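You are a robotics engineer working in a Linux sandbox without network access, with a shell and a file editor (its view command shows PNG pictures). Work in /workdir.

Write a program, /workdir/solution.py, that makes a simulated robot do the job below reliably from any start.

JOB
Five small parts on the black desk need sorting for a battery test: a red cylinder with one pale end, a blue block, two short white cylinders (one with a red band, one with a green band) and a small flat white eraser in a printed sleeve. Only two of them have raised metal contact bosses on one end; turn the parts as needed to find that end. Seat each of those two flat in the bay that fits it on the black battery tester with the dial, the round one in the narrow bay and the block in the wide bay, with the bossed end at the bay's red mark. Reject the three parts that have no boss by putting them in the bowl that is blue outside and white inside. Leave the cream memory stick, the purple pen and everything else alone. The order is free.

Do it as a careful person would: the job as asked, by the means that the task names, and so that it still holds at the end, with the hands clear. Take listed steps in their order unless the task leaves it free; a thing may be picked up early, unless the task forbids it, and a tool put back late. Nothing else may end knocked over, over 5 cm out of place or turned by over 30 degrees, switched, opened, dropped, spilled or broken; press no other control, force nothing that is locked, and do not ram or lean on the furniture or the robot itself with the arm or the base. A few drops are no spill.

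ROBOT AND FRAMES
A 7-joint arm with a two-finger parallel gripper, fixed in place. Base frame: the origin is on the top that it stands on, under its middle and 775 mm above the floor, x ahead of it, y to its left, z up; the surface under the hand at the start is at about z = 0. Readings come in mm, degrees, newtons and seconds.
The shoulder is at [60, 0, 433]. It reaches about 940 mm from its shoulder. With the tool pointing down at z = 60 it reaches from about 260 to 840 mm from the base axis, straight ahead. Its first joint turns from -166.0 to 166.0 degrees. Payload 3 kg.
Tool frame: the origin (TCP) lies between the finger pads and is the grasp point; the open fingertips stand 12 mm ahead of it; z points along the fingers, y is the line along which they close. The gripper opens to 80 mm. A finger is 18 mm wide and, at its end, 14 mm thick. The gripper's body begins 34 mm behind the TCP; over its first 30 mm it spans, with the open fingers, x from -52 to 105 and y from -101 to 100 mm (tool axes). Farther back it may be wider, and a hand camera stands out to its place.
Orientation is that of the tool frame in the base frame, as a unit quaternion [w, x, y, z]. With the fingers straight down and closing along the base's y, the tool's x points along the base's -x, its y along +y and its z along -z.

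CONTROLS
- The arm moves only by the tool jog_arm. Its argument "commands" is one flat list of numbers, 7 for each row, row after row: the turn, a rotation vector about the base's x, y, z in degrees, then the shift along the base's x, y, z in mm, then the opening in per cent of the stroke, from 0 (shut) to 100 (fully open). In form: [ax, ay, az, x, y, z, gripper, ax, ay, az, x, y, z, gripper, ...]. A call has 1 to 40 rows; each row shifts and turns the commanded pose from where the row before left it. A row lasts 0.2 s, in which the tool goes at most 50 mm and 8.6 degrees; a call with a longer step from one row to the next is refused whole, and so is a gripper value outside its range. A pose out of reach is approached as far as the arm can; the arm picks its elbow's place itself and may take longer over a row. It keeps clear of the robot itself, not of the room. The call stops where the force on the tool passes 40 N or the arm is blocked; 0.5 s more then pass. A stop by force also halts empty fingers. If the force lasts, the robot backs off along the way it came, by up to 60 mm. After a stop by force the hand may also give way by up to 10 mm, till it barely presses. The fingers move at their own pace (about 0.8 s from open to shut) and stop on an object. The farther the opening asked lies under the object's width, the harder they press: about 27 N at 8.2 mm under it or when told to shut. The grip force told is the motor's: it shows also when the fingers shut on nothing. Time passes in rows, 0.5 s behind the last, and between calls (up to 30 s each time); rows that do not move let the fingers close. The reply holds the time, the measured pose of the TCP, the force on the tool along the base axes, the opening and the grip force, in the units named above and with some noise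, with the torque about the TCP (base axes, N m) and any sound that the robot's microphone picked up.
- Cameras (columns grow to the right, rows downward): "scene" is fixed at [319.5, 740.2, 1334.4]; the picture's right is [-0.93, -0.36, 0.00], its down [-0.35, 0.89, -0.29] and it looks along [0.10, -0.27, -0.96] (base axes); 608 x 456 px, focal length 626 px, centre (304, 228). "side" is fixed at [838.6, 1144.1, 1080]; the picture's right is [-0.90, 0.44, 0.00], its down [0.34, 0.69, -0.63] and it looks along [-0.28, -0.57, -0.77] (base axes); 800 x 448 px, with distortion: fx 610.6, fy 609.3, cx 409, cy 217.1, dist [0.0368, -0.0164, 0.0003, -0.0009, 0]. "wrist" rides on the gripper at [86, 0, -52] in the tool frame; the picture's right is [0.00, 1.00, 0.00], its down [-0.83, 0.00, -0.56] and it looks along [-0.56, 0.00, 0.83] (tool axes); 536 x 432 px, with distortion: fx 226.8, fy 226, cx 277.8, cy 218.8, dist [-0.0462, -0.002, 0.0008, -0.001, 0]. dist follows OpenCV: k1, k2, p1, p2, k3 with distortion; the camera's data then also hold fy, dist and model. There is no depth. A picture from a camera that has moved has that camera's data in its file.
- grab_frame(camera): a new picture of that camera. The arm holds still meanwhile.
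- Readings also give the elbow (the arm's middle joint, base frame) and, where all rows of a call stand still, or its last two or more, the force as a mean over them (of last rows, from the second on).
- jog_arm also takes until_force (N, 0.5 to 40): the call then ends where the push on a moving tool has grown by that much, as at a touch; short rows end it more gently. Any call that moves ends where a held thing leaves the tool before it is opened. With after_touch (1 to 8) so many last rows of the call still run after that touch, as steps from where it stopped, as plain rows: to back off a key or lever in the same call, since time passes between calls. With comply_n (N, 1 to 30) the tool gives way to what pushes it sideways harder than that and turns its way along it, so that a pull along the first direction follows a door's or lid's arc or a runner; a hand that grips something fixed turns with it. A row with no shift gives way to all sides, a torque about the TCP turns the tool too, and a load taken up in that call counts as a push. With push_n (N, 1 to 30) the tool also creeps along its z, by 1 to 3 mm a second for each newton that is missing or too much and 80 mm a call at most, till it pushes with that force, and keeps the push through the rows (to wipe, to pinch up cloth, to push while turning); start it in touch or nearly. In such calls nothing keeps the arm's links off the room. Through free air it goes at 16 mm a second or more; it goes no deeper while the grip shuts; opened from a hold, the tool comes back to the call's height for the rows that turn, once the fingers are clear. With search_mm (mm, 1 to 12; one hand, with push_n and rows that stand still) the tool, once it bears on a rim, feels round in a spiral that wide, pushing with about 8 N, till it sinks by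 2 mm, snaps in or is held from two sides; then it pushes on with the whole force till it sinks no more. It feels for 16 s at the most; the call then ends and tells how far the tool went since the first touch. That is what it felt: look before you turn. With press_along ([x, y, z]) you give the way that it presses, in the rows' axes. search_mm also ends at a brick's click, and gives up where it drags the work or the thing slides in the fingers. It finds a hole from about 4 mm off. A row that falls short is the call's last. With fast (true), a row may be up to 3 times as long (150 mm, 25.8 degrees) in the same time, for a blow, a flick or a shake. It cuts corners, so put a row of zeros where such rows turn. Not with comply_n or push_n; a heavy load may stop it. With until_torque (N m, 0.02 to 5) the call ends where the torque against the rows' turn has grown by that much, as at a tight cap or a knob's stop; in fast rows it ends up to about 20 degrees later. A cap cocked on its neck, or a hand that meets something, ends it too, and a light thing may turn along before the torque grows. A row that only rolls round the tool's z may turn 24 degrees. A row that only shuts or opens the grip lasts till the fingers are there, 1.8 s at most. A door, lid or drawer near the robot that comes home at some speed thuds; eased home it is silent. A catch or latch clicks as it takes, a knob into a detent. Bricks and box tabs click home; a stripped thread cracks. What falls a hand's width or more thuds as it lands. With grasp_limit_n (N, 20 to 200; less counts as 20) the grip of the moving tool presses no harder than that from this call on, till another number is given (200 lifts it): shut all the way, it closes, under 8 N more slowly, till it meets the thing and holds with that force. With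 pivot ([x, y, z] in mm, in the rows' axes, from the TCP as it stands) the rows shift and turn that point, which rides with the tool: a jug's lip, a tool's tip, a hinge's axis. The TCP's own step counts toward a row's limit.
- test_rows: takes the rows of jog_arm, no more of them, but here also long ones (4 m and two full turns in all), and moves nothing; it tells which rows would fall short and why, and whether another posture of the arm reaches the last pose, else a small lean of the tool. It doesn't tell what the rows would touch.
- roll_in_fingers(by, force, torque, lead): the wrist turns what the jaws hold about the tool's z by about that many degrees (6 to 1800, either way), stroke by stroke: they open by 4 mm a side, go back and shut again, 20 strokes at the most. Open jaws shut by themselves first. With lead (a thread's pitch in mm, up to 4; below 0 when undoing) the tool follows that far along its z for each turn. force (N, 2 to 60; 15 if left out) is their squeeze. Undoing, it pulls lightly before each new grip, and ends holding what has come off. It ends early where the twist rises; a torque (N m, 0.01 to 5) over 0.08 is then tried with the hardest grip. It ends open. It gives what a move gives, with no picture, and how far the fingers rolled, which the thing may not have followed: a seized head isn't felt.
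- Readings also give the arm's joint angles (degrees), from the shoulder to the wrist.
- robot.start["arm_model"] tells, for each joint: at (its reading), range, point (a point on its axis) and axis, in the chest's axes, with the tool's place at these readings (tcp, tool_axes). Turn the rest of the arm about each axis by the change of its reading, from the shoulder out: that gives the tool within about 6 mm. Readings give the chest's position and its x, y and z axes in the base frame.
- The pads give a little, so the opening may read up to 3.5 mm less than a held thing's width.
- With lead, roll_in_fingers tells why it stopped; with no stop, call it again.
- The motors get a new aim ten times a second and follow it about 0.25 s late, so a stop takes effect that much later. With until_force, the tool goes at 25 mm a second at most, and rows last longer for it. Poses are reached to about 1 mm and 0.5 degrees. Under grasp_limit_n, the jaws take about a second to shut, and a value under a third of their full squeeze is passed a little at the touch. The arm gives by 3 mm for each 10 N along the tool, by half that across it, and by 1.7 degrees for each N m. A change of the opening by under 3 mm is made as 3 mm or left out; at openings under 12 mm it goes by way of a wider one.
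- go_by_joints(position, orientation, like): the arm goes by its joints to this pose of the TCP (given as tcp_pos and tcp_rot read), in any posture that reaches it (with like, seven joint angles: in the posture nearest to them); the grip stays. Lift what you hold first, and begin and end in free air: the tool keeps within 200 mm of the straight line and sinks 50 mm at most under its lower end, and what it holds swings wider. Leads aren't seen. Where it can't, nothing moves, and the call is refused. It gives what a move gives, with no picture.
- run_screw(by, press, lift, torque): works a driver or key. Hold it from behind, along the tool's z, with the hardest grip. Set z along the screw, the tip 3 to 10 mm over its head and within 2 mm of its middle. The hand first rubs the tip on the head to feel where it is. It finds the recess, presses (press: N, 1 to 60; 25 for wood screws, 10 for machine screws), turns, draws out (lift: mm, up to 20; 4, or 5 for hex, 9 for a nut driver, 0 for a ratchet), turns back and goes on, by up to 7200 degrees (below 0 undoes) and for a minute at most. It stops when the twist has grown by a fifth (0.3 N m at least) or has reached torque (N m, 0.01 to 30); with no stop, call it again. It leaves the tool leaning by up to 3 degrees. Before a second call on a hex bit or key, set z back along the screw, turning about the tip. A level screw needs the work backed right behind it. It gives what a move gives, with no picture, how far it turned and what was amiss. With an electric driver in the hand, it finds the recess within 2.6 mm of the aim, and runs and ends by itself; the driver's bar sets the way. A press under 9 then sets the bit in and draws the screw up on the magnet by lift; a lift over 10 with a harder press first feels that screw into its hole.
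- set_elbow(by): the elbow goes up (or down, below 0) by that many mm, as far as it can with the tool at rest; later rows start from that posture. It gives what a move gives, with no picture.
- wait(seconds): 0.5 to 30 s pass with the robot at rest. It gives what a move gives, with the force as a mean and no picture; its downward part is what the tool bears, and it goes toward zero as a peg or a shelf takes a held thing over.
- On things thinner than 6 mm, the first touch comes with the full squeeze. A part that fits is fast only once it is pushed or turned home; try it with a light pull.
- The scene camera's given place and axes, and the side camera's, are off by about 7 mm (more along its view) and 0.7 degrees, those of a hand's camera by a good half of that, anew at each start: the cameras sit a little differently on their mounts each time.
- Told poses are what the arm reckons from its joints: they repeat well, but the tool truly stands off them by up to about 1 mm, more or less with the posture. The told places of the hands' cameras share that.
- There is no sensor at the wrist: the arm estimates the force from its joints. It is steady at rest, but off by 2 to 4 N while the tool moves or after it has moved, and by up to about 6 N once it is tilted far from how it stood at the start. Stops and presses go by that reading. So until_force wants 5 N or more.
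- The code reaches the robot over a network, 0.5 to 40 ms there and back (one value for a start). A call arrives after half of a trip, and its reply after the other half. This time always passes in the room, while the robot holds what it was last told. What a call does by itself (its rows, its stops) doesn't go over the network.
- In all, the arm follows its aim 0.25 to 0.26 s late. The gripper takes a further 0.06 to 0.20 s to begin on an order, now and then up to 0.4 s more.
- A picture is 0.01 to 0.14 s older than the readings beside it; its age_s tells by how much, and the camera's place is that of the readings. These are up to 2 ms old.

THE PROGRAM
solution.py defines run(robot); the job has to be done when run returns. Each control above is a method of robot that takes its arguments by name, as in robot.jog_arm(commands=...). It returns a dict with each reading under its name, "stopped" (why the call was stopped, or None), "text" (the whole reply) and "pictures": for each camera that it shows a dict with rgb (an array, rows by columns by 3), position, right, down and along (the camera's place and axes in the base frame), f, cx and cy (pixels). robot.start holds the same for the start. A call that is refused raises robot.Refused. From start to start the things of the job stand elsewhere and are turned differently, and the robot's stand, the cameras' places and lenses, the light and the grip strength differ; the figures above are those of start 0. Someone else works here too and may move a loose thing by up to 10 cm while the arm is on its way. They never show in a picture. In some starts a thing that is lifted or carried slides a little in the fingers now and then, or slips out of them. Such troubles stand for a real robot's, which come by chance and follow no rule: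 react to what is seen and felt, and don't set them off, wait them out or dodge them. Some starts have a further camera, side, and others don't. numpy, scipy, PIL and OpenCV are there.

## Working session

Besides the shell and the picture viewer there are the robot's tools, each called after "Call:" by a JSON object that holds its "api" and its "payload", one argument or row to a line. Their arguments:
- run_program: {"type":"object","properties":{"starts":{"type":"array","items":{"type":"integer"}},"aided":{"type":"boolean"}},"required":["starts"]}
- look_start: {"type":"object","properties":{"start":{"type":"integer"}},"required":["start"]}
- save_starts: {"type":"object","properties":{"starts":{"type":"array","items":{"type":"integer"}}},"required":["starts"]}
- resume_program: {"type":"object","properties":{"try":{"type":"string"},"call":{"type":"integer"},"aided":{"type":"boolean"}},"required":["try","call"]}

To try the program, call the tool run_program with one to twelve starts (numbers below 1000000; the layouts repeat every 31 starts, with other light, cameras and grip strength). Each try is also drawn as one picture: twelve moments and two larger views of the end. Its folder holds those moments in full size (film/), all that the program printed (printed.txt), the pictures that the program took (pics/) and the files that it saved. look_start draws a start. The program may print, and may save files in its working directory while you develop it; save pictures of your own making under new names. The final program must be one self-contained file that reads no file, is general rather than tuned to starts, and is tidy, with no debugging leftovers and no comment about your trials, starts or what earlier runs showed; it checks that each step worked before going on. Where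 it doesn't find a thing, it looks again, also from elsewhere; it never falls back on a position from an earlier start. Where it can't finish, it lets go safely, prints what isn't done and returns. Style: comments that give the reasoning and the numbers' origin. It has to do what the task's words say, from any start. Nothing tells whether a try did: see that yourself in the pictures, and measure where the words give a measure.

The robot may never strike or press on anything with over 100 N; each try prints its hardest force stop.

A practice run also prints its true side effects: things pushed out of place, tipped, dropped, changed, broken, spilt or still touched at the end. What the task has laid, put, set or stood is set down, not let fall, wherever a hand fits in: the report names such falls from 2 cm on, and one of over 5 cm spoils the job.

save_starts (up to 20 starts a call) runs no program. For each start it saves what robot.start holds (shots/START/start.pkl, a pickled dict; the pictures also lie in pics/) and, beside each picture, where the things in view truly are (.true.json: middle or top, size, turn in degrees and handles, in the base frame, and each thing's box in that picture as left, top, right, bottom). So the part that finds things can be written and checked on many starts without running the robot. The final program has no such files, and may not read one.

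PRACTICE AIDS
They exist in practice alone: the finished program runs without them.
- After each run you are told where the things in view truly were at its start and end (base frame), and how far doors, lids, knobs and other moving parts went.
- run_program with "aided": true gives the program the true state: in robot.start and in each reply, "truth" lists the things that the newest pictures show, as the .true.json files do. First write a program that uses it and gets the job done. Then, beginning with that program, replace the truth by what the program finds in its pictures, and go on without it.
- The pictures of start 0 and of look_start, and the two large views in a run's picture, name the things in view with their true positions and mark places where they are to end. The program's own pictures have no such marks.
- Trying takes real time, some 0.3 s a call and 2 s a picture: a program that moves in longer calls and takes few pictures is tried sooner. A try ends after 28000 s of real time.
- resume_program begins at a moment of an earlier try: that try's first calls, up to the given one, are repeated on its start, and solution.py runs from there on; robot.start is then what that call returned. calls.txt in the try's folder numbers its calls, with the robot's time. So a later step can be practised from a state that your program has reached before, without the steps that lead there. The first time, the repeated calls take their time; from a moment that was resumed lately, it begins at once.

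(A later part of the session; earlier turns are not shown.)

```bash
cd /workdir; cat src/60_desk.py
```

```text
# ======================================================================================
# What is known about the desk, and the looking that keeps it up to date.
# ======================================================================================

GRID = np.array([(x, y, 0) for x in (-1, 0, 1) for y in (-1, 0, 1)])
LITTER = 18.0       # the height of the highest thing that lies loose on the desk


class Desk:
    def __init__(self, arm):
        self.arm = arm
        start = arm.robot.start['pictures']
        self.fixed_cameras = [name for name in ('scene', 'side') if name in start]
        self.mount = inv(arm.pose) @ told_pose(start['wrist'])
        self.first_pictures = [Picture(start[name], arm) for name in self.fixed_cameras]
        self.first_pictures.append(Picture(start['wrist'], arm, self.mount))
        self.room = find_room(self.first_pictures, arm.rng)
        self.doubt = 25.0       # how far the furniture may be from where the room's pose puts it
        self.tester = self.bowl = None
        # The rejects come first, so that nothing is carried past parts that are seated. The
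        # eraser has no colour to tell it by, so its match has to be nearly perfect.
        self.parts = [Part('the cylinder with the red band', [fuse_shape('red')], True, 1.5),
                      Part('the cylinder with the green band', [fuse_shape('green')], True, 1.5),
                      Part('the eraser', [eraser_shape(), eraser_shape(on_edge=True)], False, 1.75),
                      Part('the red cylinder', [cell_shape()], True, 1.5, NARROW_BAY),
                      Part('the blue block', [block_shape(), block_shape(on_edge=True)], False, 1.5, WIDE_BAY)]
        # These two look a little like the eraser; they take part in every match so as not to pass for it.
        self.decoys = [stick_shape(), pen_tip_shape()]

    # ---------------------------------------------------------------- what is in the way

    def fixtures(self, doubt=0.0):
        return [*(np.array(furniture(self.room)) + [0, 0, 0, 0, 0, 0, 0, doubt, doubt, 0]), *STAND]

    def bowl_solids(self, margin=0.0):
        return [] if self.bowl is None else [bowl_solid(self.bowl, margin)]

    def tester_solids(self):
        return [] if self.tester is None else tester_solids(self.tester)

    def other_parts(self, part=None):
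        """The solids of the parts that lie on the desk or on the tester, but for the given one."""
        return [other.solid() for other in self.parts if other is not part and other.pose is not None]

    def screens(self):
        """What hides the desk from a camera."""
        return self.fixtures() + self.bowl_solids() + self.tester_solids()[:1]

    def space(self, solids, supports=()):
        arm = self.arm
        return Space(self.fixtures(self.doubt) + solids, arm.width, arm.load, supports, arm.shunned)

    def free_air(self):
        """The space to travel in: above all small things, and above the height of the bowl
        while the place of that or of the tester isn't known."""
        top = BOWL_HEIGHT + 7 if self.bowl is None or self.tester is None else LITTER
        layer = solid(self.room, (-1000, 1500), (-140, 530), (-100, top))
        return self.space([layer] + self.bowl_solids(12) + self.tester_solids() + self.other_parts())

    # ---------------------------------------------------------------- taking pictures

    def picture(self, camera='wrist'):
        data = self.arm.robot.grab_frame(camera=camera)['pictures'][camera]
        picture = Picture(data, self.arm, self.mount if camera == 'wrist' else None)
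        picture.hide(self.screens())
        return picture

    def view(self, spots, distance, **how):
        """A picture of the spots by the hand's camera, or None if it can't get there."""
        for _ in range(2):
            space = self.free_air()
            family, bounds = viewing(self.mount, self.arm.width, spots, self.screens(), distance, **how)
            choice = self.arm.choose(space, family, bounds, 600, hurry=2)
            if choice and self.arm.go(space, choice.posture):
                return self.picture()
        return None

    def overview(self):
        """The desk before the monitor, from the front, so that the monitor shows too."""
        front = heading(self.room) - 90
        return self.view(apply(self.room, GRID * [200, 150, 0] + [-180, 85, 0]), 420, side=(front, 30),
                         yaw=(front - 45, front + 45))

    def tester_view(self, **how):
        return self.view(apply(self.tester, GRID * [55, 60, 0] + [0, 0, 46]), 170, **how)

    def sweep(self, around, distance):
        """Yields ever new pictures: the fixed cameras', then the hand's of the nearest stretch
        of desk that it has not yet shown, beginning round a place."""
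        for name in self.fixed_cameras:
            yield self.picture(name)
        x, y = np.mgrid[-620:340:25, -125:510:25].reshape(2, -1)
        unseen = apply(self.room, np.c_[x, y, np.full(len(x), 5)])
        reachable = norm(unseen - SHOULDER[:3, 3], axis=1) < 1100
        unseen = unseen[reachable & (distances(unseen, self.screens()).min(1) > 8)]
        unseen = unseen[np.argsort(norm(unseen - around, axis=1))]
        for _ in range(16):
            if not len(unseen):
                return
            apart = norm(unseen - unseen[0], axis=1)
            patch = unseen[apart < distance / 2][:40]
            picture = self.view(patch, distance, slack=30)
            covered = apart < 30        # these are given up if they can't be seen
            if picture:
                yield picture
                picture.hide(self.screens())
                whole = picture.shows(unseen[:, None] + GRID * 12).all(1)
                covered |= whole & (picture.grain(unseen) < distance / 160)
            unseen = unseen[~covered]

    # ---------------------------------------------------------------- room, tester and bowl

    def get_bearings(self):
        """Find the tester and the bowl, calibrate the hand's camera, and pin down the room."""
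        self.arm.grip(40)
        overview = self.overview()
        pictures = [overview] * bool(overview) + [self.picture(name) for name in self.fixed_cameras]
        self.room = fit_room(pictures + self.first_pictures, self.room, (40, 5), self.arm.rng)
        self.doubt = 15.0
        self.seek_tester(pictures)
        self.seek_bowl(pictures)
        self.calibrate()
        self.fit_notes()
        if overview:
            overview.pose = overview.tool @ self.mount
        for picture in pictures[::-1]:      # the hand's picture, which tells most, comes last
            self.scan(picture)

    def fit_notes(self):
        """A close look at the notes on the monitor gives the room's pose to about 2 mm."""
        for aside in (0, -25, 25):
            spots = apply(self.room @ shift(y=-self.doubt), NOTES_SHAPE.corners)
            picture = self.view(spots, 280, side=(heading(self.room) - 90 + aside, 45))
            if picture is None:
                continue
            picture.hide(STAND + self.bowl_solids())
            found = match(picture, NOTES_SHAPE, self.room, slack=20, pixels=200, blurs=(6, 4, 4, 3, 3, 2, 1, 1, 0, 0))
            if found and found.seen > 0.7 and found.quality > 0.6 and found.overlap > 0.6:
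                self.room, self.doubt = found.pose, 0.0
                return

    def seek_bowl(self, pictures):
        around = self.room[:3, 3] if self.bowl is None else self.bowl
        self.bowl = None
        for picture in one_after_another(pictures, self.sweep(around, 400)):
            picture.hide(self.screens())
            self.bowl = find_bowl(picture, self.room)
            if self.bowl is not None:
                return
        raise Trouble('the bowl was not found')

    def seek_tester(self, pictures):
        """Find the tester anew, to a few mm."""
        around = (self.room if self.tester is None else self.tester)[:3, 3]
        self.tester = None
        for picture in one_after_another(pictures, self.sweep(around, 400)):
            picture.hide(self.screens())
            self.tester = find_tester(picture, self.room)
            if self.tester is not None:
                return
        raise Trouble('the tester was not found')

    def tester_marks(self, picture):
        """The marks in a close picture, where the tester's pose or the camera's may be 15 mm off."""
        picture.hide(self.fixtures() + self.bowl_solids() + self.other_parts())
        rough = match(picture, TESTER_SHAPE, self.tester, LEVEL_AND_UP, slack=15, blurs=(4, 4, 3, 3, 2, 1, 1, 0, 0))
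        return find_marks(picture, rough.pose) if rough and rough.tones else []

    def calibrate(self):
        """Fit the camera's mount, which is told only to about 4 mm and 0.4 degrees, together with
        the tester's pose. Turning the hand between the views tells the two apart."""
        for _ in range(3):
            front = heading(self.tester) - 90
            views = [self.tester_view(slack=25, yaw=(yaw - 35, yaw + 35)) for yaw in front + np.arange(0, 360, 90)]
            marks = [mark for picture in views if picture for mark in self.tester_marks(picture)]
            tester, mount, agreeing = fit_marks(marks, self.tester, (30, 30, 10), self.mount, (4, 4, 6) + 3 * (0.007,))
            if agreeing >= max(12, 0.6 * len(marks)):       # 12 marks take two views at least
                self.tester, self.mount = tester, mount
                return
            self.seek_tester([picture for picture in views[::-1] if picture][:1])
        raise Trouble("the tester's marks could not be made out")

    def check_tester(self, picture, covers=()):
        """Whether the marks show the tester still in its place. If so, its pose is trimmed to
        this picture, which also cancels the arm's own error in this posture."""
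        picture.hide(self.fixtures() + self.other_parts() + list(covers))
        tester, _, agreeing = fit_marks(find_marks(picture, self.tester), self.tester, (2, 2, 0.5), self.mount)
        # Beside the robot's stand a single mark may be all that shows; it then has to be spot on.
        still = agreeing >= 2 or (agreeing == 1 and norm((tester - self.tester)[:2, 3]) < 1.5)
        if still:
            self.tester = tester
        return still

    def follow_tester(self):
        """Measure the tester's pose anew; what lies on it has moved along."""
        old = self.tester
        riders = [part for part in self.parts if is_on_tester(part.pose)]
        for _ in range(3):
            picture = self.tester_view()
            marks = self.tester_marks(picture) if picture else []
            tester, _, agreeing = fit_marks(marks, self.tester, (30, 30, 10), self.mount)
            if agreeing >= 3:
                self.tester = tester
                for part in riders:
                    part.leads = []
                    part.expect(tester @ inv(old) @ part.pose)
                return
            self.seek_tester([picture] * bool(picture))
        raise Trouble("the tester's marks could not be made out")

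    # ---------------------------------------------------------------- the parts

    def identify(self, picture, spots, floor):
        """Yields (part, match) for each bright spot that is some part rather than anything else."""
        looks = [(part, shape) for part in self.parts for shape in part.shapes[:2 if part.handled else 1]]
        looks += [(None, shape) for shape in self.decoys]
        for spot in spots:
            found = [(part, recognise(picture, shape, spot, floor + shape.size[2] / 2)) for part, shape in looks]
            found = [(part, m) for part, m in found if m and m.tones and m.seen > 0.6]
            part, best = max(found, key=lambda pair: pair[1].score, default=(None, None))
            if part and best.score > part.sure - 0.3:
                yield part, best

    def ledges(self, part):
        """The tops onto which a part may have dropped, near where it was last known to be,
        as (frame, range of x, range of y, height)."""
        if part.done or not part.handled or part.pose is None:
            return []
        tops = [(self.tester, (-80, 80), (-90, 90), NARROW_BAY[2, 3]), (self.room, MONITOR[0], (225, 280), MONITOR[2][1])]
        return [top for top in tops if distances(part.pose[:3, 3], [solid(*top[:3], (0, 2000))])[0] < 90]

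    def scan(self, picture):
        """Bring the bowl and the parts' leads up to date with a picture. Returns its (part, match) pairs."""
        picture.hide(self.fixtures())
        bowl = find_bowl(picture, self.room, 0.7)
        if bowl is not None and (picture.grain(bowl) < 2 or norm(bowl - self.bowl) > 25):
            self.bowl = bowl
        found = []
        for part in self.parts:
            for frame, x, y, floor in self.ledges(part):
                picture.hide(self.fixtures() + self.bowl_solids(), floor)
                spots = bright_spots(picture, frame, x, y, floor + 6, 12, 10)
                found += [pair for pair in self.identify(picture, spots, floor) if pair[0] is part]
        picture.hide(self.screens())
        found += self.identify(picture, bright_spots(picture, self.room, (-640, 340), (-135, 515), 6, 12, 20), 0)
        for part in self.parts:
            part.leads = [lead for lead in part.leads if not picture.shows(apply(lead.pose, GRID * part.size / 2)).all()
                          or picture.grain(lead.pose[:3, 3]) > 1.3 * max(lead.grain, 1)]
            part.leads += [m for other, m in found if other is part]
            if part.leads and not part.handled:
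                part.pose = best_lead(part.leads).pose
        return found

    def search(self, part):
        """Yields pictures in which to look for a part, beginning where it was last known to be."""
        around = apply(self.room, (-130, 130, 0)) if part.pose is None else part.pose[:3, 3] * [1, 1, 0]
        for frame, x, y, floor in self.ledges(part):
            u, v, _ = apply(inv(frame), around)
            picture = self.view(apply(frame, GRID * 50 + (np.clip(u, *x), np.clip(v, *y), floor + 10)), 220)
            if picture:
                yield picture
        yield from self.sweep(around, 260)

    def locate(self, part):
        """Set the part's pose from a close look at it. Leads are followed up first, each place
        from two sides at most; where there are none, the desk is searched."""
        pictures, tried = self.search(part), []

        def visits(lead):
            return sum(norm(lead.pose[:3, 3] - place) < 25 for place in tried)

        while len(tried) < 10:
            leads = [lead for lead in part.leads if visits(lead) < 2]
            if leads:
                lead = best_lead(leads)
                part.shape = lead.shape
                if is_on_tester(lead.pose):
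                    if self.measure_on_tester(part, lead.pose):
                        return
                elif self.measure_on_level(part, lead.pose, visits(lead)):
                    return
                tried.append(lead.pose[:3, 3])
                continue
            picture = next(pictures, None)
            if picture is None:
                break
            self.scan(picture)
        part.missed += 1
        raise Trouble('it was not found')

    def measure_on_level(self, part, guess, again):
        # The first look is from the end with the bosses; a second from aside, in case of glare.
        side = (heading(guess) + 110 * again, 15 * (part.bay is not None or again))
        picture = self.view(apply(guess, GRID * [25, 15, 0]), 160, side=side)
        if picture is None:
            return False
        # At the picture's edge things are seen too slantwise to be sure of them; they get their own look.
        found = [m for other, m in self.scan(picture) if other is part and not is_on_tester(m.pose)
                 and m.score > part.sure and m.seen > 0.9 and m.grain < 1.2 and norm((m.pose - guess)[:3, 3]) < 45]
        if found:
            part.shape, part.pose = best_lead(found)[:2]
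            part.floor = round(part.pose[2, 3] - part.size[2] / 2)
            part.clutter = [] if part.floor else find_clutter(picture, part)
        return bool(found)

    def measure_on_tester(self, part, guess):
        """Here the part's height isn't known, so its two ends are triangulated from both its
        sides, each time against the tester's marks in the same picture."""
        places, points = [], []
        part.pose = None
        for angle in (90, -90, 50, -130):
            picture = self.view(apply(guess, GRID * [45, 45, 0]), 150, side=(heading(guess) + angle, 28), slack=4)
            if picture is None:
                continue
            if not self.check_tester(picture, [part.solid(guess)]):
                old = self.tester
                self.follow_tester()
                guess = self.tester @ inv(old) @ guess
                continue
            picture.hide(self.fixtures() + self.other_parts())
            found = recognise(picture, part.shape, guess @ shift(z=-guess[2, 3]), guess[2, 3])
            if found and found.tones and found.score > part.sure - 0.1:
                places.append(apply(inv(self.tester), picture.place))
                points.append(apply(inv(self.tester) @ found.pose, part.ends))
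            rays = unit(np.reshape(points, (-1, 2, 3)).mean(1) - np.reshape(places, (-1, 3)))
            if len(rays) > 1 and np.ptp(rays @ (inv(self.tester) @ guess)[:3, 1]) > 0.4:
                tail, head = apply(self.tester, triangulate(places, points))
                x, y, z = unit(head - tail)
                yaw, rise = np.degrees([np.arctan2(y, x), np.arcsin(z)])
                part.pose = shift(*(head + tail) / 2) @ turn('z', yaw) @ turn('y', -rise)
                by_bay = distances(part.pose[:3, 3], self.tester_solids()[1:]).min() < part.size[1] / 2 + 20
                part.floor, part.clutter = BAY_WALL if by_bay else TESTER_TOP + 1, []
                return True
        part.pose = guess
        part.leads = [lead for lead in part.leads if not is_on_tester(lead.pose)]
        return False

    def is_seated(self, part):
        """A bay leaves 2 mm of play to each end, and to each side 1.5 mm for the block and 2.3 mm
        for the cylinder. An end on a contact tab lies 7 mm high. The limits add the 1 mm to which
        a part is measured; a cylinder seems 2 mm too high, as its underside is in shade."""
        error = apply(inv(self.tester @ part.bay) @ part.pose, part.ends) - part.ends - (0, 0, part.size[2] / 2)
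        limits = (4, 3.4, 4.5) if part.round else (4, 2.3, 2.5)
        return part.shape is part.shapes[0] and (np.abs(error) < limits).all() and np.ptp(error[:, 2]) < 3


def best_lead(leads):
    return max(leads, key=lambda lead: lead.score - 0.1 * lead.grain)
```

```bash
cd /workdir; cat src/10_geometry.py src/20_arm.py src/30_plan.py
```

```text
"""Sort five small parts: the two with bosses into the battery tester, the rest into the bowl.

The bosses are on the pale end of the red cylinder (a cell) and on one end of the blue block (a
battery). The two banded cylinders (fuses) and the eraser have none.

1. The furniture is placed from the pictures, so that the whole arm can be planned round it.
2. The tester's marks, seen from four sides, give its pose and calibrate the hand's camera.
3. A part is found by drawing its shape as the camera would see it. The shapes include the
   bosses, so the best match also tells the bossed end. Just before the grasp it is seen again.
4. Bowl and tester are looked at again before a part is let go, as somebody may have moved them,
   and afterwards a picture has to show the part in the bowl, or flat in its bay.

A step that fails raises Trouble: what is held is set down, and the part is looked for anew.
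"""

from collections import namedtuple
from copy import copy
from itertools import chain as one_after_another

import cv2
import numpy as np
from numpy.linalg import inv, norm
from scipy.optimize import least_squares
from scipy.spatial.transform import Rotation


# ======================================================================================
# Geometry. Lengths are mm, angles degrees; a pose is a 4 x 4 matrix in the base frame.
# ======================================================================================

def sin(angle):
    return np.sin(np.radians(angle))


def cos(angle):
    return np.cos(np.radians(angle))


def shift(x=0.0, y=0.0, z=0.0):
    """A translation; arrays give a stack of them, here and in `turn`."""
    x, y, z = np.broadcast_arrays(x, y, z)
    T = np.tile(np.eye(4), x.shape + (1, 1))
    T[..., :3, 3] = np.stack([x, y, z], -1)
    return T


def turn(axis, angle):
    angle = np.radians(angle)
    i, j = {'x': (1, 2), 'y': (2, 0), 'z': (0, 1)}[axis]
    T = np.tile(np.eye(4), np.shape(angle) + (1, 1))
    T[..., i, i] = T[..., j, j] = np.cos(angle)
    T[..., j, i], T[..., i, j] = np.sin(angle), -np.sin(angle)
    return T


def level(x, y, yaw, z=0.0):
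    return shift(x, y, z) @ turn('z', yaw)


def hand_down(yaw, pitch=0.0, roll=0.0):
    """The tool with the fingers down and the camera on the side `yaw`. A positive pitch
    leans the wrist away from the camera, a positive roll leans it to the tool's +y."""
    return turn('z', yaw) @ turn('x', 180) @ turn('y', pitch) @ turn('x', roll)


def apply(T, points):
    points = np.asarray(points, float)
    return points @ np.swapaxes(T[..., :3, :3], -1, -2) + (T[..., None, :3, 3] if points.ndim > 1 else T[..., :3, 3])


def heading(T):
    return np.degrees(np.arctan2(T[..., 1, 0], T[..., 0, 0]))


def unit(v):
    return v / np.maximum(norm(v, axis=-1, keepdims=True), 1e-9)


def wrap(angle, period=360):
    return (angle + period / 2) % period - period / 2
# ======================================================================================
# The arm: kinematics, and its body as spheres.
# ======================================================================================

# Link table (a, d, twist) of this 7-joint arm and the map from the joint readings to its
# angles. They agree with robot.start["arm_model"] and give the told TCP within 0.3 mm.
LINKS = [(0, 0, 0), (0, 0, -90), (0, 316, 90), (82.5, 0, 90), (-82.5, 384, -90), (0, 0, 90), (88, 0, 90)]
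LINK_POSES = [shift(a) @ turn('x', twist) @ shift(z=d) for a, d, twist in LINKS]
JOINT_SIGN = np.array([1, 1, 1, -1, 1, -1, 1])
JOINT_ZERO = np.array([0, 0, 0, 0, 0, 180, 45])
JOINT_LOW = np.array([-164, -99, -164, 6, -164, -33, -209.0])
JOINT_HIGH = np.array([164, 99, 164, 174, 164, 179, 119.0])
SHOULDER = shift(60, 0, 433)
TOOL = level(0, 0, 135, 207)
FINGERTIP = 12.0        # the fingertips stand this far ahead of the TCP


def link_frames(q):
    """For postures q (n x 7): the poses of the seven links and of the tool (n x 8 x 4 x 4)."""
    turns = turn('z', np.atleast_2d(q) * JOINT_SIGN + JOINT_ZERO)
    frames, T = [], SHOULDER
    for i, link in enumerate(LINK_POSES):
        T = T @ link @ turns[:, i]
        frames.append(T)
    return np.stack(frames + [T @ TOOL], 1)


def tool_pose(q):
    return link_frames(q)[0, -1]


def solve_postures(targets, seeds, rounds=40):
    """Damped least squares from each seed to its tool pose: (postures, which arrived).
    Like the robot's own control it takes the least joint motion, so from a seed nearby it
    also foretells where a straight jog leaves the elbow."""
    q = np.array(seeds, float)
    targets = np.broadcast_to(targets, (len(q), 4, 4))
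    busy = np.arange(len(q))
    for _ in range(rounds):
        F = link_frames(q[busy])
        tool, goal = F[:, 7], targets[busy]
        twist = Rotation.from_matrix(goal[:, :3, :3] @ tool[:, :3, :3].transpose(0, 2, 1)).as_rotvec()
        error = np.c_[(goal[:, :3, 3] - tool[:, :3, 3]) / 300, twist]    # 300 mm count as a radian
        size = norm(error, axis=1)
        far = size > 3e-4
        busy, F, error, size = busy[far], F[far], error[far], size[far]
        if not len(busy):
            break
        axes = F[:, :7, :3, 2] * JOINT_SIGN[:, None]
        J = np.concatenate([np.cross(axes, F[:, 7:, :3, 3] - F[:, :7, :3, 3]) / 300, axes], 2)
        damping = (1e-5 + 0.05 * size ** 2)[:, None, None] * np.eye(6)
        step = J @ np.linalg.solve(J.transpose(0, 2, 1) @ J + damping, error[..., None])
        q[busy] = np.clip(q[busy] + np.degrees(step[..., 0]), JOINT_LOW, JOINT_HIGH)
    arrived = np.ones(len(q), bool)
    arrived[busy] = False
    return q, arrived


def chain(link, start, end, count, radius, end_radius=None):
    radii = np.linspace(radius, end_radius or radius, count)
    return [(link, *p, r) for p, r in zip(np.linspace(start, end, count), radii)]


# Spheres (link, x, y, z, radius) fitted to the robot's outline in the cameras' pictures.
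ARM_SPHERES = (
    chain(0, (0, 0, -190), (0, -20, -90), 3, 60) + chain(0, (0, -30, -30), (0, -75, 0), 2, 60)
    + chain(1, (0, 0, 30), (0, 0, 75), 2, 60) + chain(1, (0, -60, 45), (0, -190, 0), 4, 60)
    + chain(2, (0, 0, -110), (50, 30, -40), 3, 60) + chain(2, (82, 20, 0), (82, 58, 0), 2, 59)
    + chain(3, (0, 0, 20), (0, 0, 58), 2, 59) + chain(3, (-40, 40, 35), (-82, 110, 0), 3, 60)
    + chain(4, (0, 0, -255), (0, 15, -205), 2, 58) + chain(4, (0, 45, -175), (0, 75, -125), 3, 52, 42)
    + chain(4, (0, 82, -100), (0, 85, -45), 3, 42, 45) + chain(4, (0, 55, 0), (0, 85, 0), 2, 52)
    + chain(5, (0, 0, -25), (0, 0, 15), 2, 50) + chain(5, (45, 12, 0), (45, 12, 0), 1, 50)
    + chain(5, (88, -35, 0), (88, 42, 0), 4, 50) + chain(6, (0, 0, 78), (0, 0, 78), 1, 52)
    + chain(6, (30, 45, 82), (48, 58, 82), 2, 26) + chain(6, (45, 30, 82), (58, 48, 82), 2, 26))
# The gripper's body and lower edges, the box on its back, the camera with its bracket.
HAND_SPHERES = (
    chain(7, (0, -76, -75), (0, 76, -75), 7, 28) + chain(7, (0, 55, -105), (0, 92, -95), 3, 13)
    + chain(7, (-8, -90, -44), (-8, 90, -44), 16, 11) + chain(7, (8, -90, -44), (8, 90, -44), 16, 11)
    + chain(7, (-40, -5, -60), (-40, 5, -60), 2, 17) + chain(7, (-37, 0, -78), (-37, 0, -78), 1, 23)
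    + chain(7, (35, 0, -100), (70, 0, -75), 3, 13) + chain(7, (91, -6, -65), (91, 6, -65), 2, 19))
# One finger; its y counts from the pad's face.
FINGER_SPHERES = (
    chain(7, (-4, 5, 7), (4, 5, 7), 2, 5) + chain(7, (-4, 9, 7), (4, 9, 7), 2, 5)
    + chain(7, (0, 7, -2), (0, 16, -28), 4, 9.5, 12))
SPHERES = np.array(ARM_SPHERES + HAND_SPHERES + 2 * FINGER_SPHERES)
SPHERE_LINK = SPHERES[:, 0].astype(int)
SPHERE_SIDE = np.repeat([0, 1, -1], [len(ARM_SPHERES + HAND_SPHERES)] + 2 * [len(FINGER_SPHERES)])
# The tool's place is known better than the elbow's, so a gap at the hand or at a finger
# counts for more than the same gap at the arm.
SPHERE_WEIGHT = np.where(SPHERE_SIDE != 0, 4.0, np.where(SPHERE_LINK == 7, 2.0, 1.0))


def sphere_offsets(opening):
    """Each sphere's place on its link; an array of openings gives a stack of them."""
    offsets = np.tile(SPHERES[:, 1:4], np.shape(opening) + (1, 1))
    finger = SPHERE_SIDE != 0
    offsets[..., finger, 1] = (SPHERES[finger, 2] + np.asarray(opening)[..., None] / 2) * SPHERE_SIDE[finger]
    return offsets


def sphere_centres(frames, opening):
    offsets = sphere_offsets(opening)
    centres = np.empty((len(frames), len(SPHERES), 3))
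    for link in range(8):
        centres[:, SPHERE_LINK == link] = apply(frames[:, link], offsets[..., SPHERE_LINK == link, :])
    return centres


def solid(T, x, y, z, grow=0.0, hollow=False):
    """An upright box over the ranges x, y, z of the level frame T. `grow` rounds it out
    sideways (a point grows into a cylinder); `hollow` leaves only that outer wall."""
    centre = apply(T, (np.mean(x), np.mean(y), np.mean(z)))
    return (*centre, T[0, 0], T[1, 0], np.ptp(x) / 2, np.ptp(y) / 2, np.ptp(z) / 2, grow, hollow)


def distances(points, solids):
    """Signed distance of every point (... x 3) to every solid (... x m)."""
    cx, cy, cz, cos, sin, hx, hy, hz, grow, hollow = np.asarray(solids, np.float32).T
    x, y, z = (points[..., i, None].astype(np.float32) for i in range(3))
    x, y = x - cx, y - cy
    u, v = np.abs(x * cos + y * sin) - hx, np.abs(y * cos - x * sin) - hy
    across = np.hypot(np.maximum(u, 0), np.maximum(v, 0)) + np.minimum(np.maximum(u, v), 0) - grow
    across = np.where(hollow > 0, np.abs(across + 3) - 3, across)
    height = np.abs(z - cz) - hz
    return np.hypot(np.maximum(across, 0), np.maximum(height, 0)) + np.minimum(np.maximum(across, height), 0)


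def cast(origins, rays, solids):
    """How far each ray (... x 3) runs till it enters each solid (... x m); inf for a miss."""
    cx, cy, cz, cos, sin, hx, hy, hz, grow, _ = np.asarray(solids, np.float32).T
    x, y, z = (np.asarray(origins, np.float32)[..., i, None] - c for i, c in enumerate((cx, cy, cz)))
    a, b, c = (rays[..., i, None].astype(np.float32) for i in range(3))
    # The box is cut by the circle round it, which makes a grown point a cylinder.
    flat = a * a + b * b + 1e-9
    middle = -(x * a + y * b) / flat
    square = middle ** 2 - (x * x + y * y - (np.hypot(hx, hy) + grow) ** 2) / flat
    half = np.sqrt(np.maximum(square, 0))
    enter, leave = middle - half, middle + half
    for start, rate, size in ((x * cos + y * sin, a * cos + b * sin, hx + grow),
                              (y * cos - x * sin, b * cos - a * sin, hy + grow), (z, c, hz)):
        rate = 1 / np.where(np.abs(rate) < 1e-6, 1e-6, rate)
        middle, half = -start * rate, size * np.abs(rate)
        enter, leave = np.maximum(enter, middle - half), np.minimum(leave, middle + half)
    return np.where((enter < leave) & (enter > 0), enter, np.inf)


# The robot's own stand, measured in the pictures: plate, foot, the arm's base, camera post.
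# The robot refuses to come within 5 mm of its plate, so the plate is given 3 mm more.
BASE = np.eye(4)
STAND = [solid(BASE, (-200, 150), (-125, 213), (70, 103), 3), solid(BASE, (0, 0), (0, 0), (0, 70), 105),
         solid(BASE, (-20, 68), (-15, 15), (100, 240), 84), solid(BASE, (-165, -165), (180, 180), (100, 1300), 35)]
# ======================================================================================
# Planning: postures and joint paths that keep clear of a list of solids.
# ======================================================================================

MOVING = np.flatnonzero(SPHERE_LINK >= 2)       # the first two links never leave the stand
NEAR_BASE = np.flatnonzero(SPHERE_LINK <= 1)
NEAR_HAND = np.flatnonzero(SPHERE_LINK >= 4)
HAND = np.flatnonzero(SPHERE_LINK == 7)
WRIST = np.array(chain(7, (0, 0, -129), (0, 0, -249), 5, 50))
# About how far a degree of each joint carries the parts beyond it, in mm.
JOINT_REACH = np.array([9, 9, 6, 7, 4, 4, 2.0])
PLENTY = 40.0       # larger gaps than this all count alike
LEAST_GAP = 2.0     # the room is known to about this much


class Space:
    """The room as the arm meets it. The fingers and the load may come right up to the
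    `supports`; `load` is (points in the tool frame, radius) of a held part; `shunned` are
    postures that the robot refused or did not get to."""

    def __init__(self, solids, opening=0.0, load=None, supports=(), shunned=()):
        self.solids = np.array([*solids, *supports], np.float32)
        self.support = np.arange(len(self.solids)) >= len(solids)
        self.opening, self.load, self.shunned = opening, load, shunned
        self.lane = None

    def least_gap(self, centres, radius, weight, finger, tools):
        if self.load is not None:
            count = len(self.load[0])
            centres = np.concatenate([centres, apply(tools, self.load[0])], 1)
            radius, weight = np.r_[radius, [self.load[1]] * count], np.r_[weight, [4.0] * count]
            finger = np.r_[finger, [True] * count]
        gaps = np.full(centres.shape[:2], PLENTY)
        top = self.solids[:, 2] + self.solids[:, 7]
        for low, high in ((-np.inf, 25), (25, 125), (125, np.inf)):     # low things meet few spheres
            band = (top > low) & (top <= high)
            if band.any():
                i, k = np.nonzero(centres[..., 2] - radius - PLENTY / weight < top[band].max())
                far = distances(centres[i, k], self.solids[band])
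                far[finger[k, None] & self.support[band]] = np.inf
                gaps[i, k] = np.minimum(gaps[i, k], (far.min(1) - radius[k]) * weight[k])
        return gaps.min(1)

    def clearance(self, q, opening=None):
        """The smallest weighted gap of each posture, to the room and to the arm itself."""
        q = np.atleast_2d(q)
        frames = link_frames(q)
        centres, radius = sphere_centres(frames, self.opening if opening is None else opening), SPHERES[:, 4]
        least = self.least_gap(centres[:, MOVING], radius[MOVING], SPHERE_WEIGHT[MOVING],
                               SPHERE_SIDE[MOVING] != 0, frames[:, 7])
        a, b = centres[:, NEAR_HAND], centres[:, NEAR_BASE]
        square = (a * a).sum(2)[:, :, None] + (b * b).sum(2)[:, None] - 2 * a @ b.transpose(0, 2, 1)
        own = np.sqrt(np.maximum(square, 0)) - radius[NEAR_HAND, None] - radius[NEAR_BASE]
        if self.lane is not None:       # it counts half, so that it gives way before the furniture
            least = np.minimum(least, -distances(frames[:, 7, :3, 3], [self.lane])[:, 0] / 2)
        return np.min([least, own.min((1, 2)), *(travel(q, other) / 2 - 20 for other in self.shunned)], 0)

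    def hand_clearance(self, tools, opening=None):
        """The same for what is rigid with the hand, at tool poses: a cheap first sieve."""
        offsets = sphere_offsets(self.opening if opening is None else opening)[..., HAND, :]
        centres = np.concatenate([apply(tools, offsets), apply(tools, WRIST[:, 1:4])], 1)
        return self.least_gap(centres, np.r_[SPHERES[HAND, 4], WRIST[:, 4]], np.r_[SPHERE_WEIGHT[HAND], [1.0] * 5],
                              np.r_[SPHERE_SIDE[HAND] != 0, [False] * 5], tools)

    def with_lane(self, start, goal):
        """The same space, with the tool kept near the line between two postures' places as seen
        from above. What slips out there lands on desk that the hand can get at."""
        a, b = link_frames([start, goal])[:, 7, :2, 3]
        line = level(*a, np.degrees(np.arctan2(*(b - a)[::-1])))
        narrow = copy(self)
        narrow.lane = solid(line, (0, norm(b - a)), (0, 0), (-2000, 2000), 115)
        return narrow

    def slip_risk(self, places):
        """How bad it would be to lose the load at these places: it should not fall far, nor
        land on top of something, nor beside the desk."""
        foot = places * [1, 1, 0]
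        on_top = distances(foot + [0, 0, 33], self.solids).min(1) < 14
        beside = distances(foot - [0, 0, 50], self.solids).min(1) > -40
        return np.maximum(places[:, 2] - 60, 0) / 30 + 2 * on_top + 6 * beside


def travel(a, b):
    return norm((np.asarray(a) - b) * JOINT_REACH, axis=-1)


def between(a, b, spacing=14.0):
    return np.linspace(a, b, int(travel(a, b) / spacing) + 2)


def connect(space, start, goal, margin, rng, tries):
    """Two random trees grown towards each other (RRT-Connect); a list of postures or None."""
    def grow(tree, target, longest):
        nodes, parents = tree
        near = int(np.argmin(travel(np.array(nodes), target)))
        way = between(nodes[near], target)[1:]
        free = 0
        while free < min(len(way), longest):
            ok = space.clearance(way[free:free + 12]) >= margin
            free += len(ok) if ok.all() else int(np.argmin(ok))
            if not ok.all():
                break
        if free:
            nodes.append(way[free - 1])
            parents.append(near)
        return free > 0, free == len(way)

    def branch(tree):
        path, i = [], len(tree[0]) - 1
        while i >= 0:
            path.append(tree[0][i])
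            i = tree[1][i]
        return path

    trees = [([start], [-1]), ([goal], [-1])]
    for i in range(tries):
        this, other = trees[i % 2], trees[1 - i % 2]
        # Samples round the trees' own nodes find the way out of a narrow place sooner.
        around = this[0][rng.integers(len(this[0]))]
        spread = rng.choice([60, 150, 400]) / JOINT_REACH
        sample = np.clip(around + rng.normal(size=7) * spread, JOINT_LOW + 2, JOINT_HIGH - 2)
        if grow(this, sample, 24)[0] and grow(other, this[0][-1], 1000)[1]:
            return branch(trees[0])[::-1] + branch(trees[1])[1:]
    return None


def way_out(space, start, rng):
    """From a tight place: the postures of a few short steps, each of which only widens the gap."""
    way = [start]
    while len(way) < 5 and space.clearance(way[-1])[0] < 8:
        step = np.zeros(7)
        for spread in (1.0, 0.5, 0.25):
            steps = unit(step + spread * unit(rng.normal(size=(150, 7))))
            trials = way[-1] + np.linspace(0, 45, 5)[:, None, None] * steps / JOINT_REACH
            trials = np.clip(trials, JOINT_LOW + 2, JOINT_HIGH - 2)
            gains = np.diff(space.clearance(trials.reshape(-1, 7)).reshape(5, -1), axis=0)
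            score = gains.sum(0) + 5 * np.minimum(gains, 0).sum(0)
            step = steps[np.argmax(score)]
        if score.max() < 2:
            break
        way.append(trials[-1, np.argmax(score)])
    return way


def plan_path(space, start, goal, rng):
    """A short joint path with room to spare, as a list of postures, or None."""
    ends = space.clearance([start, goal]).min()
    wanted = 30.0
    if space.clearance(goal)[0] < LEAST_GAP:
        return None

    def cost(a, b):
        way = between(a, b)
        gaps = space.clearance(way)
        price = 1 + 12 * np.maximum(1 - gaps / wanted, 0) ** 2 + np.maximum(7 - gaps, 0) ** 2
        if space.load is not None:
            price += space.slip_risk(link_frames(way)[:, 7, :3, 3])
        return np.inf if gaps.min() < margin else 25 + travel(a, b) * price.mean()

    if space.clearance(between(start, goal)).min() >= min(wanted, ends - 0.5) and travel(start, goal) < 300:
        return [start, goal]
    for share, tries in ((1.0, 1500), (0.6, 3000), (0.35, 5000)):
        margin = min(20 * share, ends - 1)
        path = [start, goal] if np.isfinite(cost(start, goal)) else connect(space, start, goal, margin, rng, tries)
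        if path:
            break
    else:
        return None
    # Random improvement: drop a corner, move one, or bend a straight piece.
    costs = [cost(a, b) for a, b in zip(path, path[1:])]
    for _ in range((150 + 40 * min(len(path), 12)) * (1 if space.load is None else 3)):
        i = rng.integers(len(path) - 1)
        j = min(i + rng.integers(1, 4), len(path) - 1)
        if j > i + 1 and rng.random() < 0.3:
            piece = [path[i], path[j]]
        else:
            middle = path[i + 1] + rng.random() * 0.5 * ((path[i] + path[j]) / 2 - path[i + 1])
            if j == i + 1:
                middle = path[i] + rng.uniform(0.1, 0.9) * (path[j] - path[i])
            middle = middle + rng.normal(size=7) * rng.choice([6, 20, 45]) / JOINT_REACH
            piece = [path[i], np.clip(middle, JOINT_LOW + 2, JOINT_HIGH - 2), path[j]]
        new = [cost(a, b) for a, b in zip(piece, piece[1:])]
        if sum(new) < sum(costs[i:j]):
            path[i:j + 1], costs[i:j] = piece, new
    return path


Choice = namedtuple('Choice', 'score gap merit posture poses opening x')


def worth(gap):
    """What a weighted gap is worth: no more beyond 25, under 10 each step counts threefold,
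    and near the least gap allowed it outweighs every other merit."""
    return np.minimum(gap, 25) + 2 * np.minimum(gap - 10, 0) + 10 * np.minimum(gap - LEAST_GAP - 1, 0)


def choose_posture(space, family, bounds, q_now, rng, samples=1500, hurry=1.0):
    """The best way to do something that leaves some freedom, as a Choice, or None.

    `family(x)` turns rows of free parameters within `bounds` into (poses, opening, merit): for
    each row the tool poses that the hand passes by straight jogs, the fingers' opening, and how
    well that row suits the purpose. To the merit come the clearance, the distance from the
    joints' ends and a little for a short way. Random rows are bred for a few generations,
    first for the hand alone, which is cheap, then for the whole arm."""
    low, high = np.array(bounds, float).T

    def mutate(x, spread):
        return np.clip(x + rng.normal(size=x.shape) * (high - low) * spread * rng.random((len(x), 1)), low, high)

    def rate_hand(x):
        poses, opening, merit = family(x)
        return merit + worth(np.minimum(*(space.hand_clearance(poses[:, k], opening) for k in (0, -1))))

    def rate_arm(x, seeds):
        first, ok = solve_postures(family(x)[0][:, 0], seeds)
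        x, first = x[ok], first[ok]
        if not len(x):
            return x, first, np.zeros(0), np.zeros(0)
        poses, opening, merit = family(x)
        q, gap, slack = first, np.full(len(x), np.inf), np.full(len(x), np.inf)
        for k in range(poses.shape[1]):
            q, ok = solve_postures(poses[:, k], q, 8)
            gap = np.minimum(gap, np.where(ok, space.clearance(q, opening), -99))
            slack = np.minimum(slack, np.minimum(q - JOINT_LOW, JOINT_HIGH - q).min(1))
        # With joint 6 near 0 the wrist is stretched, and a small jog swings joints 5 and 7 far.
        score = (merit + worth(gap) + 2 * np.minimum(slack - 6, 0) - 0.3 * np.maximum(8 - np.abs(first[:, 5]), 0)
                 - hurry * travel(first, q_now) / 120)
        return x, first, score, gap

    x = rng.uniform(low, high, (samples, len(low)))
    score = rate_hand(x)
    x, score = x[np.argsort(-score)[:150]], np.sort(score)[::-1][:150]
    for spread in (0.15, 0.1, 0.1, 0.05):       # each row improves on its own, so they stay varied
        trial = mutate(x, spread)
        new = rate_hand(trial)
        x[new > score], score = trial[new > score], np.maximum(new, score)
    x = np.repeat(x, 6, 0)
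    seeds = rng.uniform(JOINT_LOW, JOINT_HIGH, (len(x), 7))
    seeds[::6] = q_now
    pool = rate_arm(x, seeds)
    if not len(pool[0]):
        return None
    for keep, spread in ((80, 0.12), (60, 0.1), (40, 0.08), (30, 0.06), (20, 0.04), (20, 0.03), (10, 0.02), (10, 0.01)):
        pool = [a[np.argsort(-pool[2])[:keep]] for a in pool]
        x, seeds = (np.repeat(a, 240 // keep, 0) for a in pool[:2])
        young = rate_arm(mutate(x, spread), seeds + rng.normal(size=seeds.shape) * 150 * spread)
        pool = [np.concatenate(pair) for pair in zip(pool, young)]
    x, q, score, gap = (a[np.argmax(pool[2])] for a in pool)
    poses, opening, merit = family(x[None])
    return Choice(score, gap, merit[0], q, poses[0], float(np.ravel(opening)[0]), x)
```

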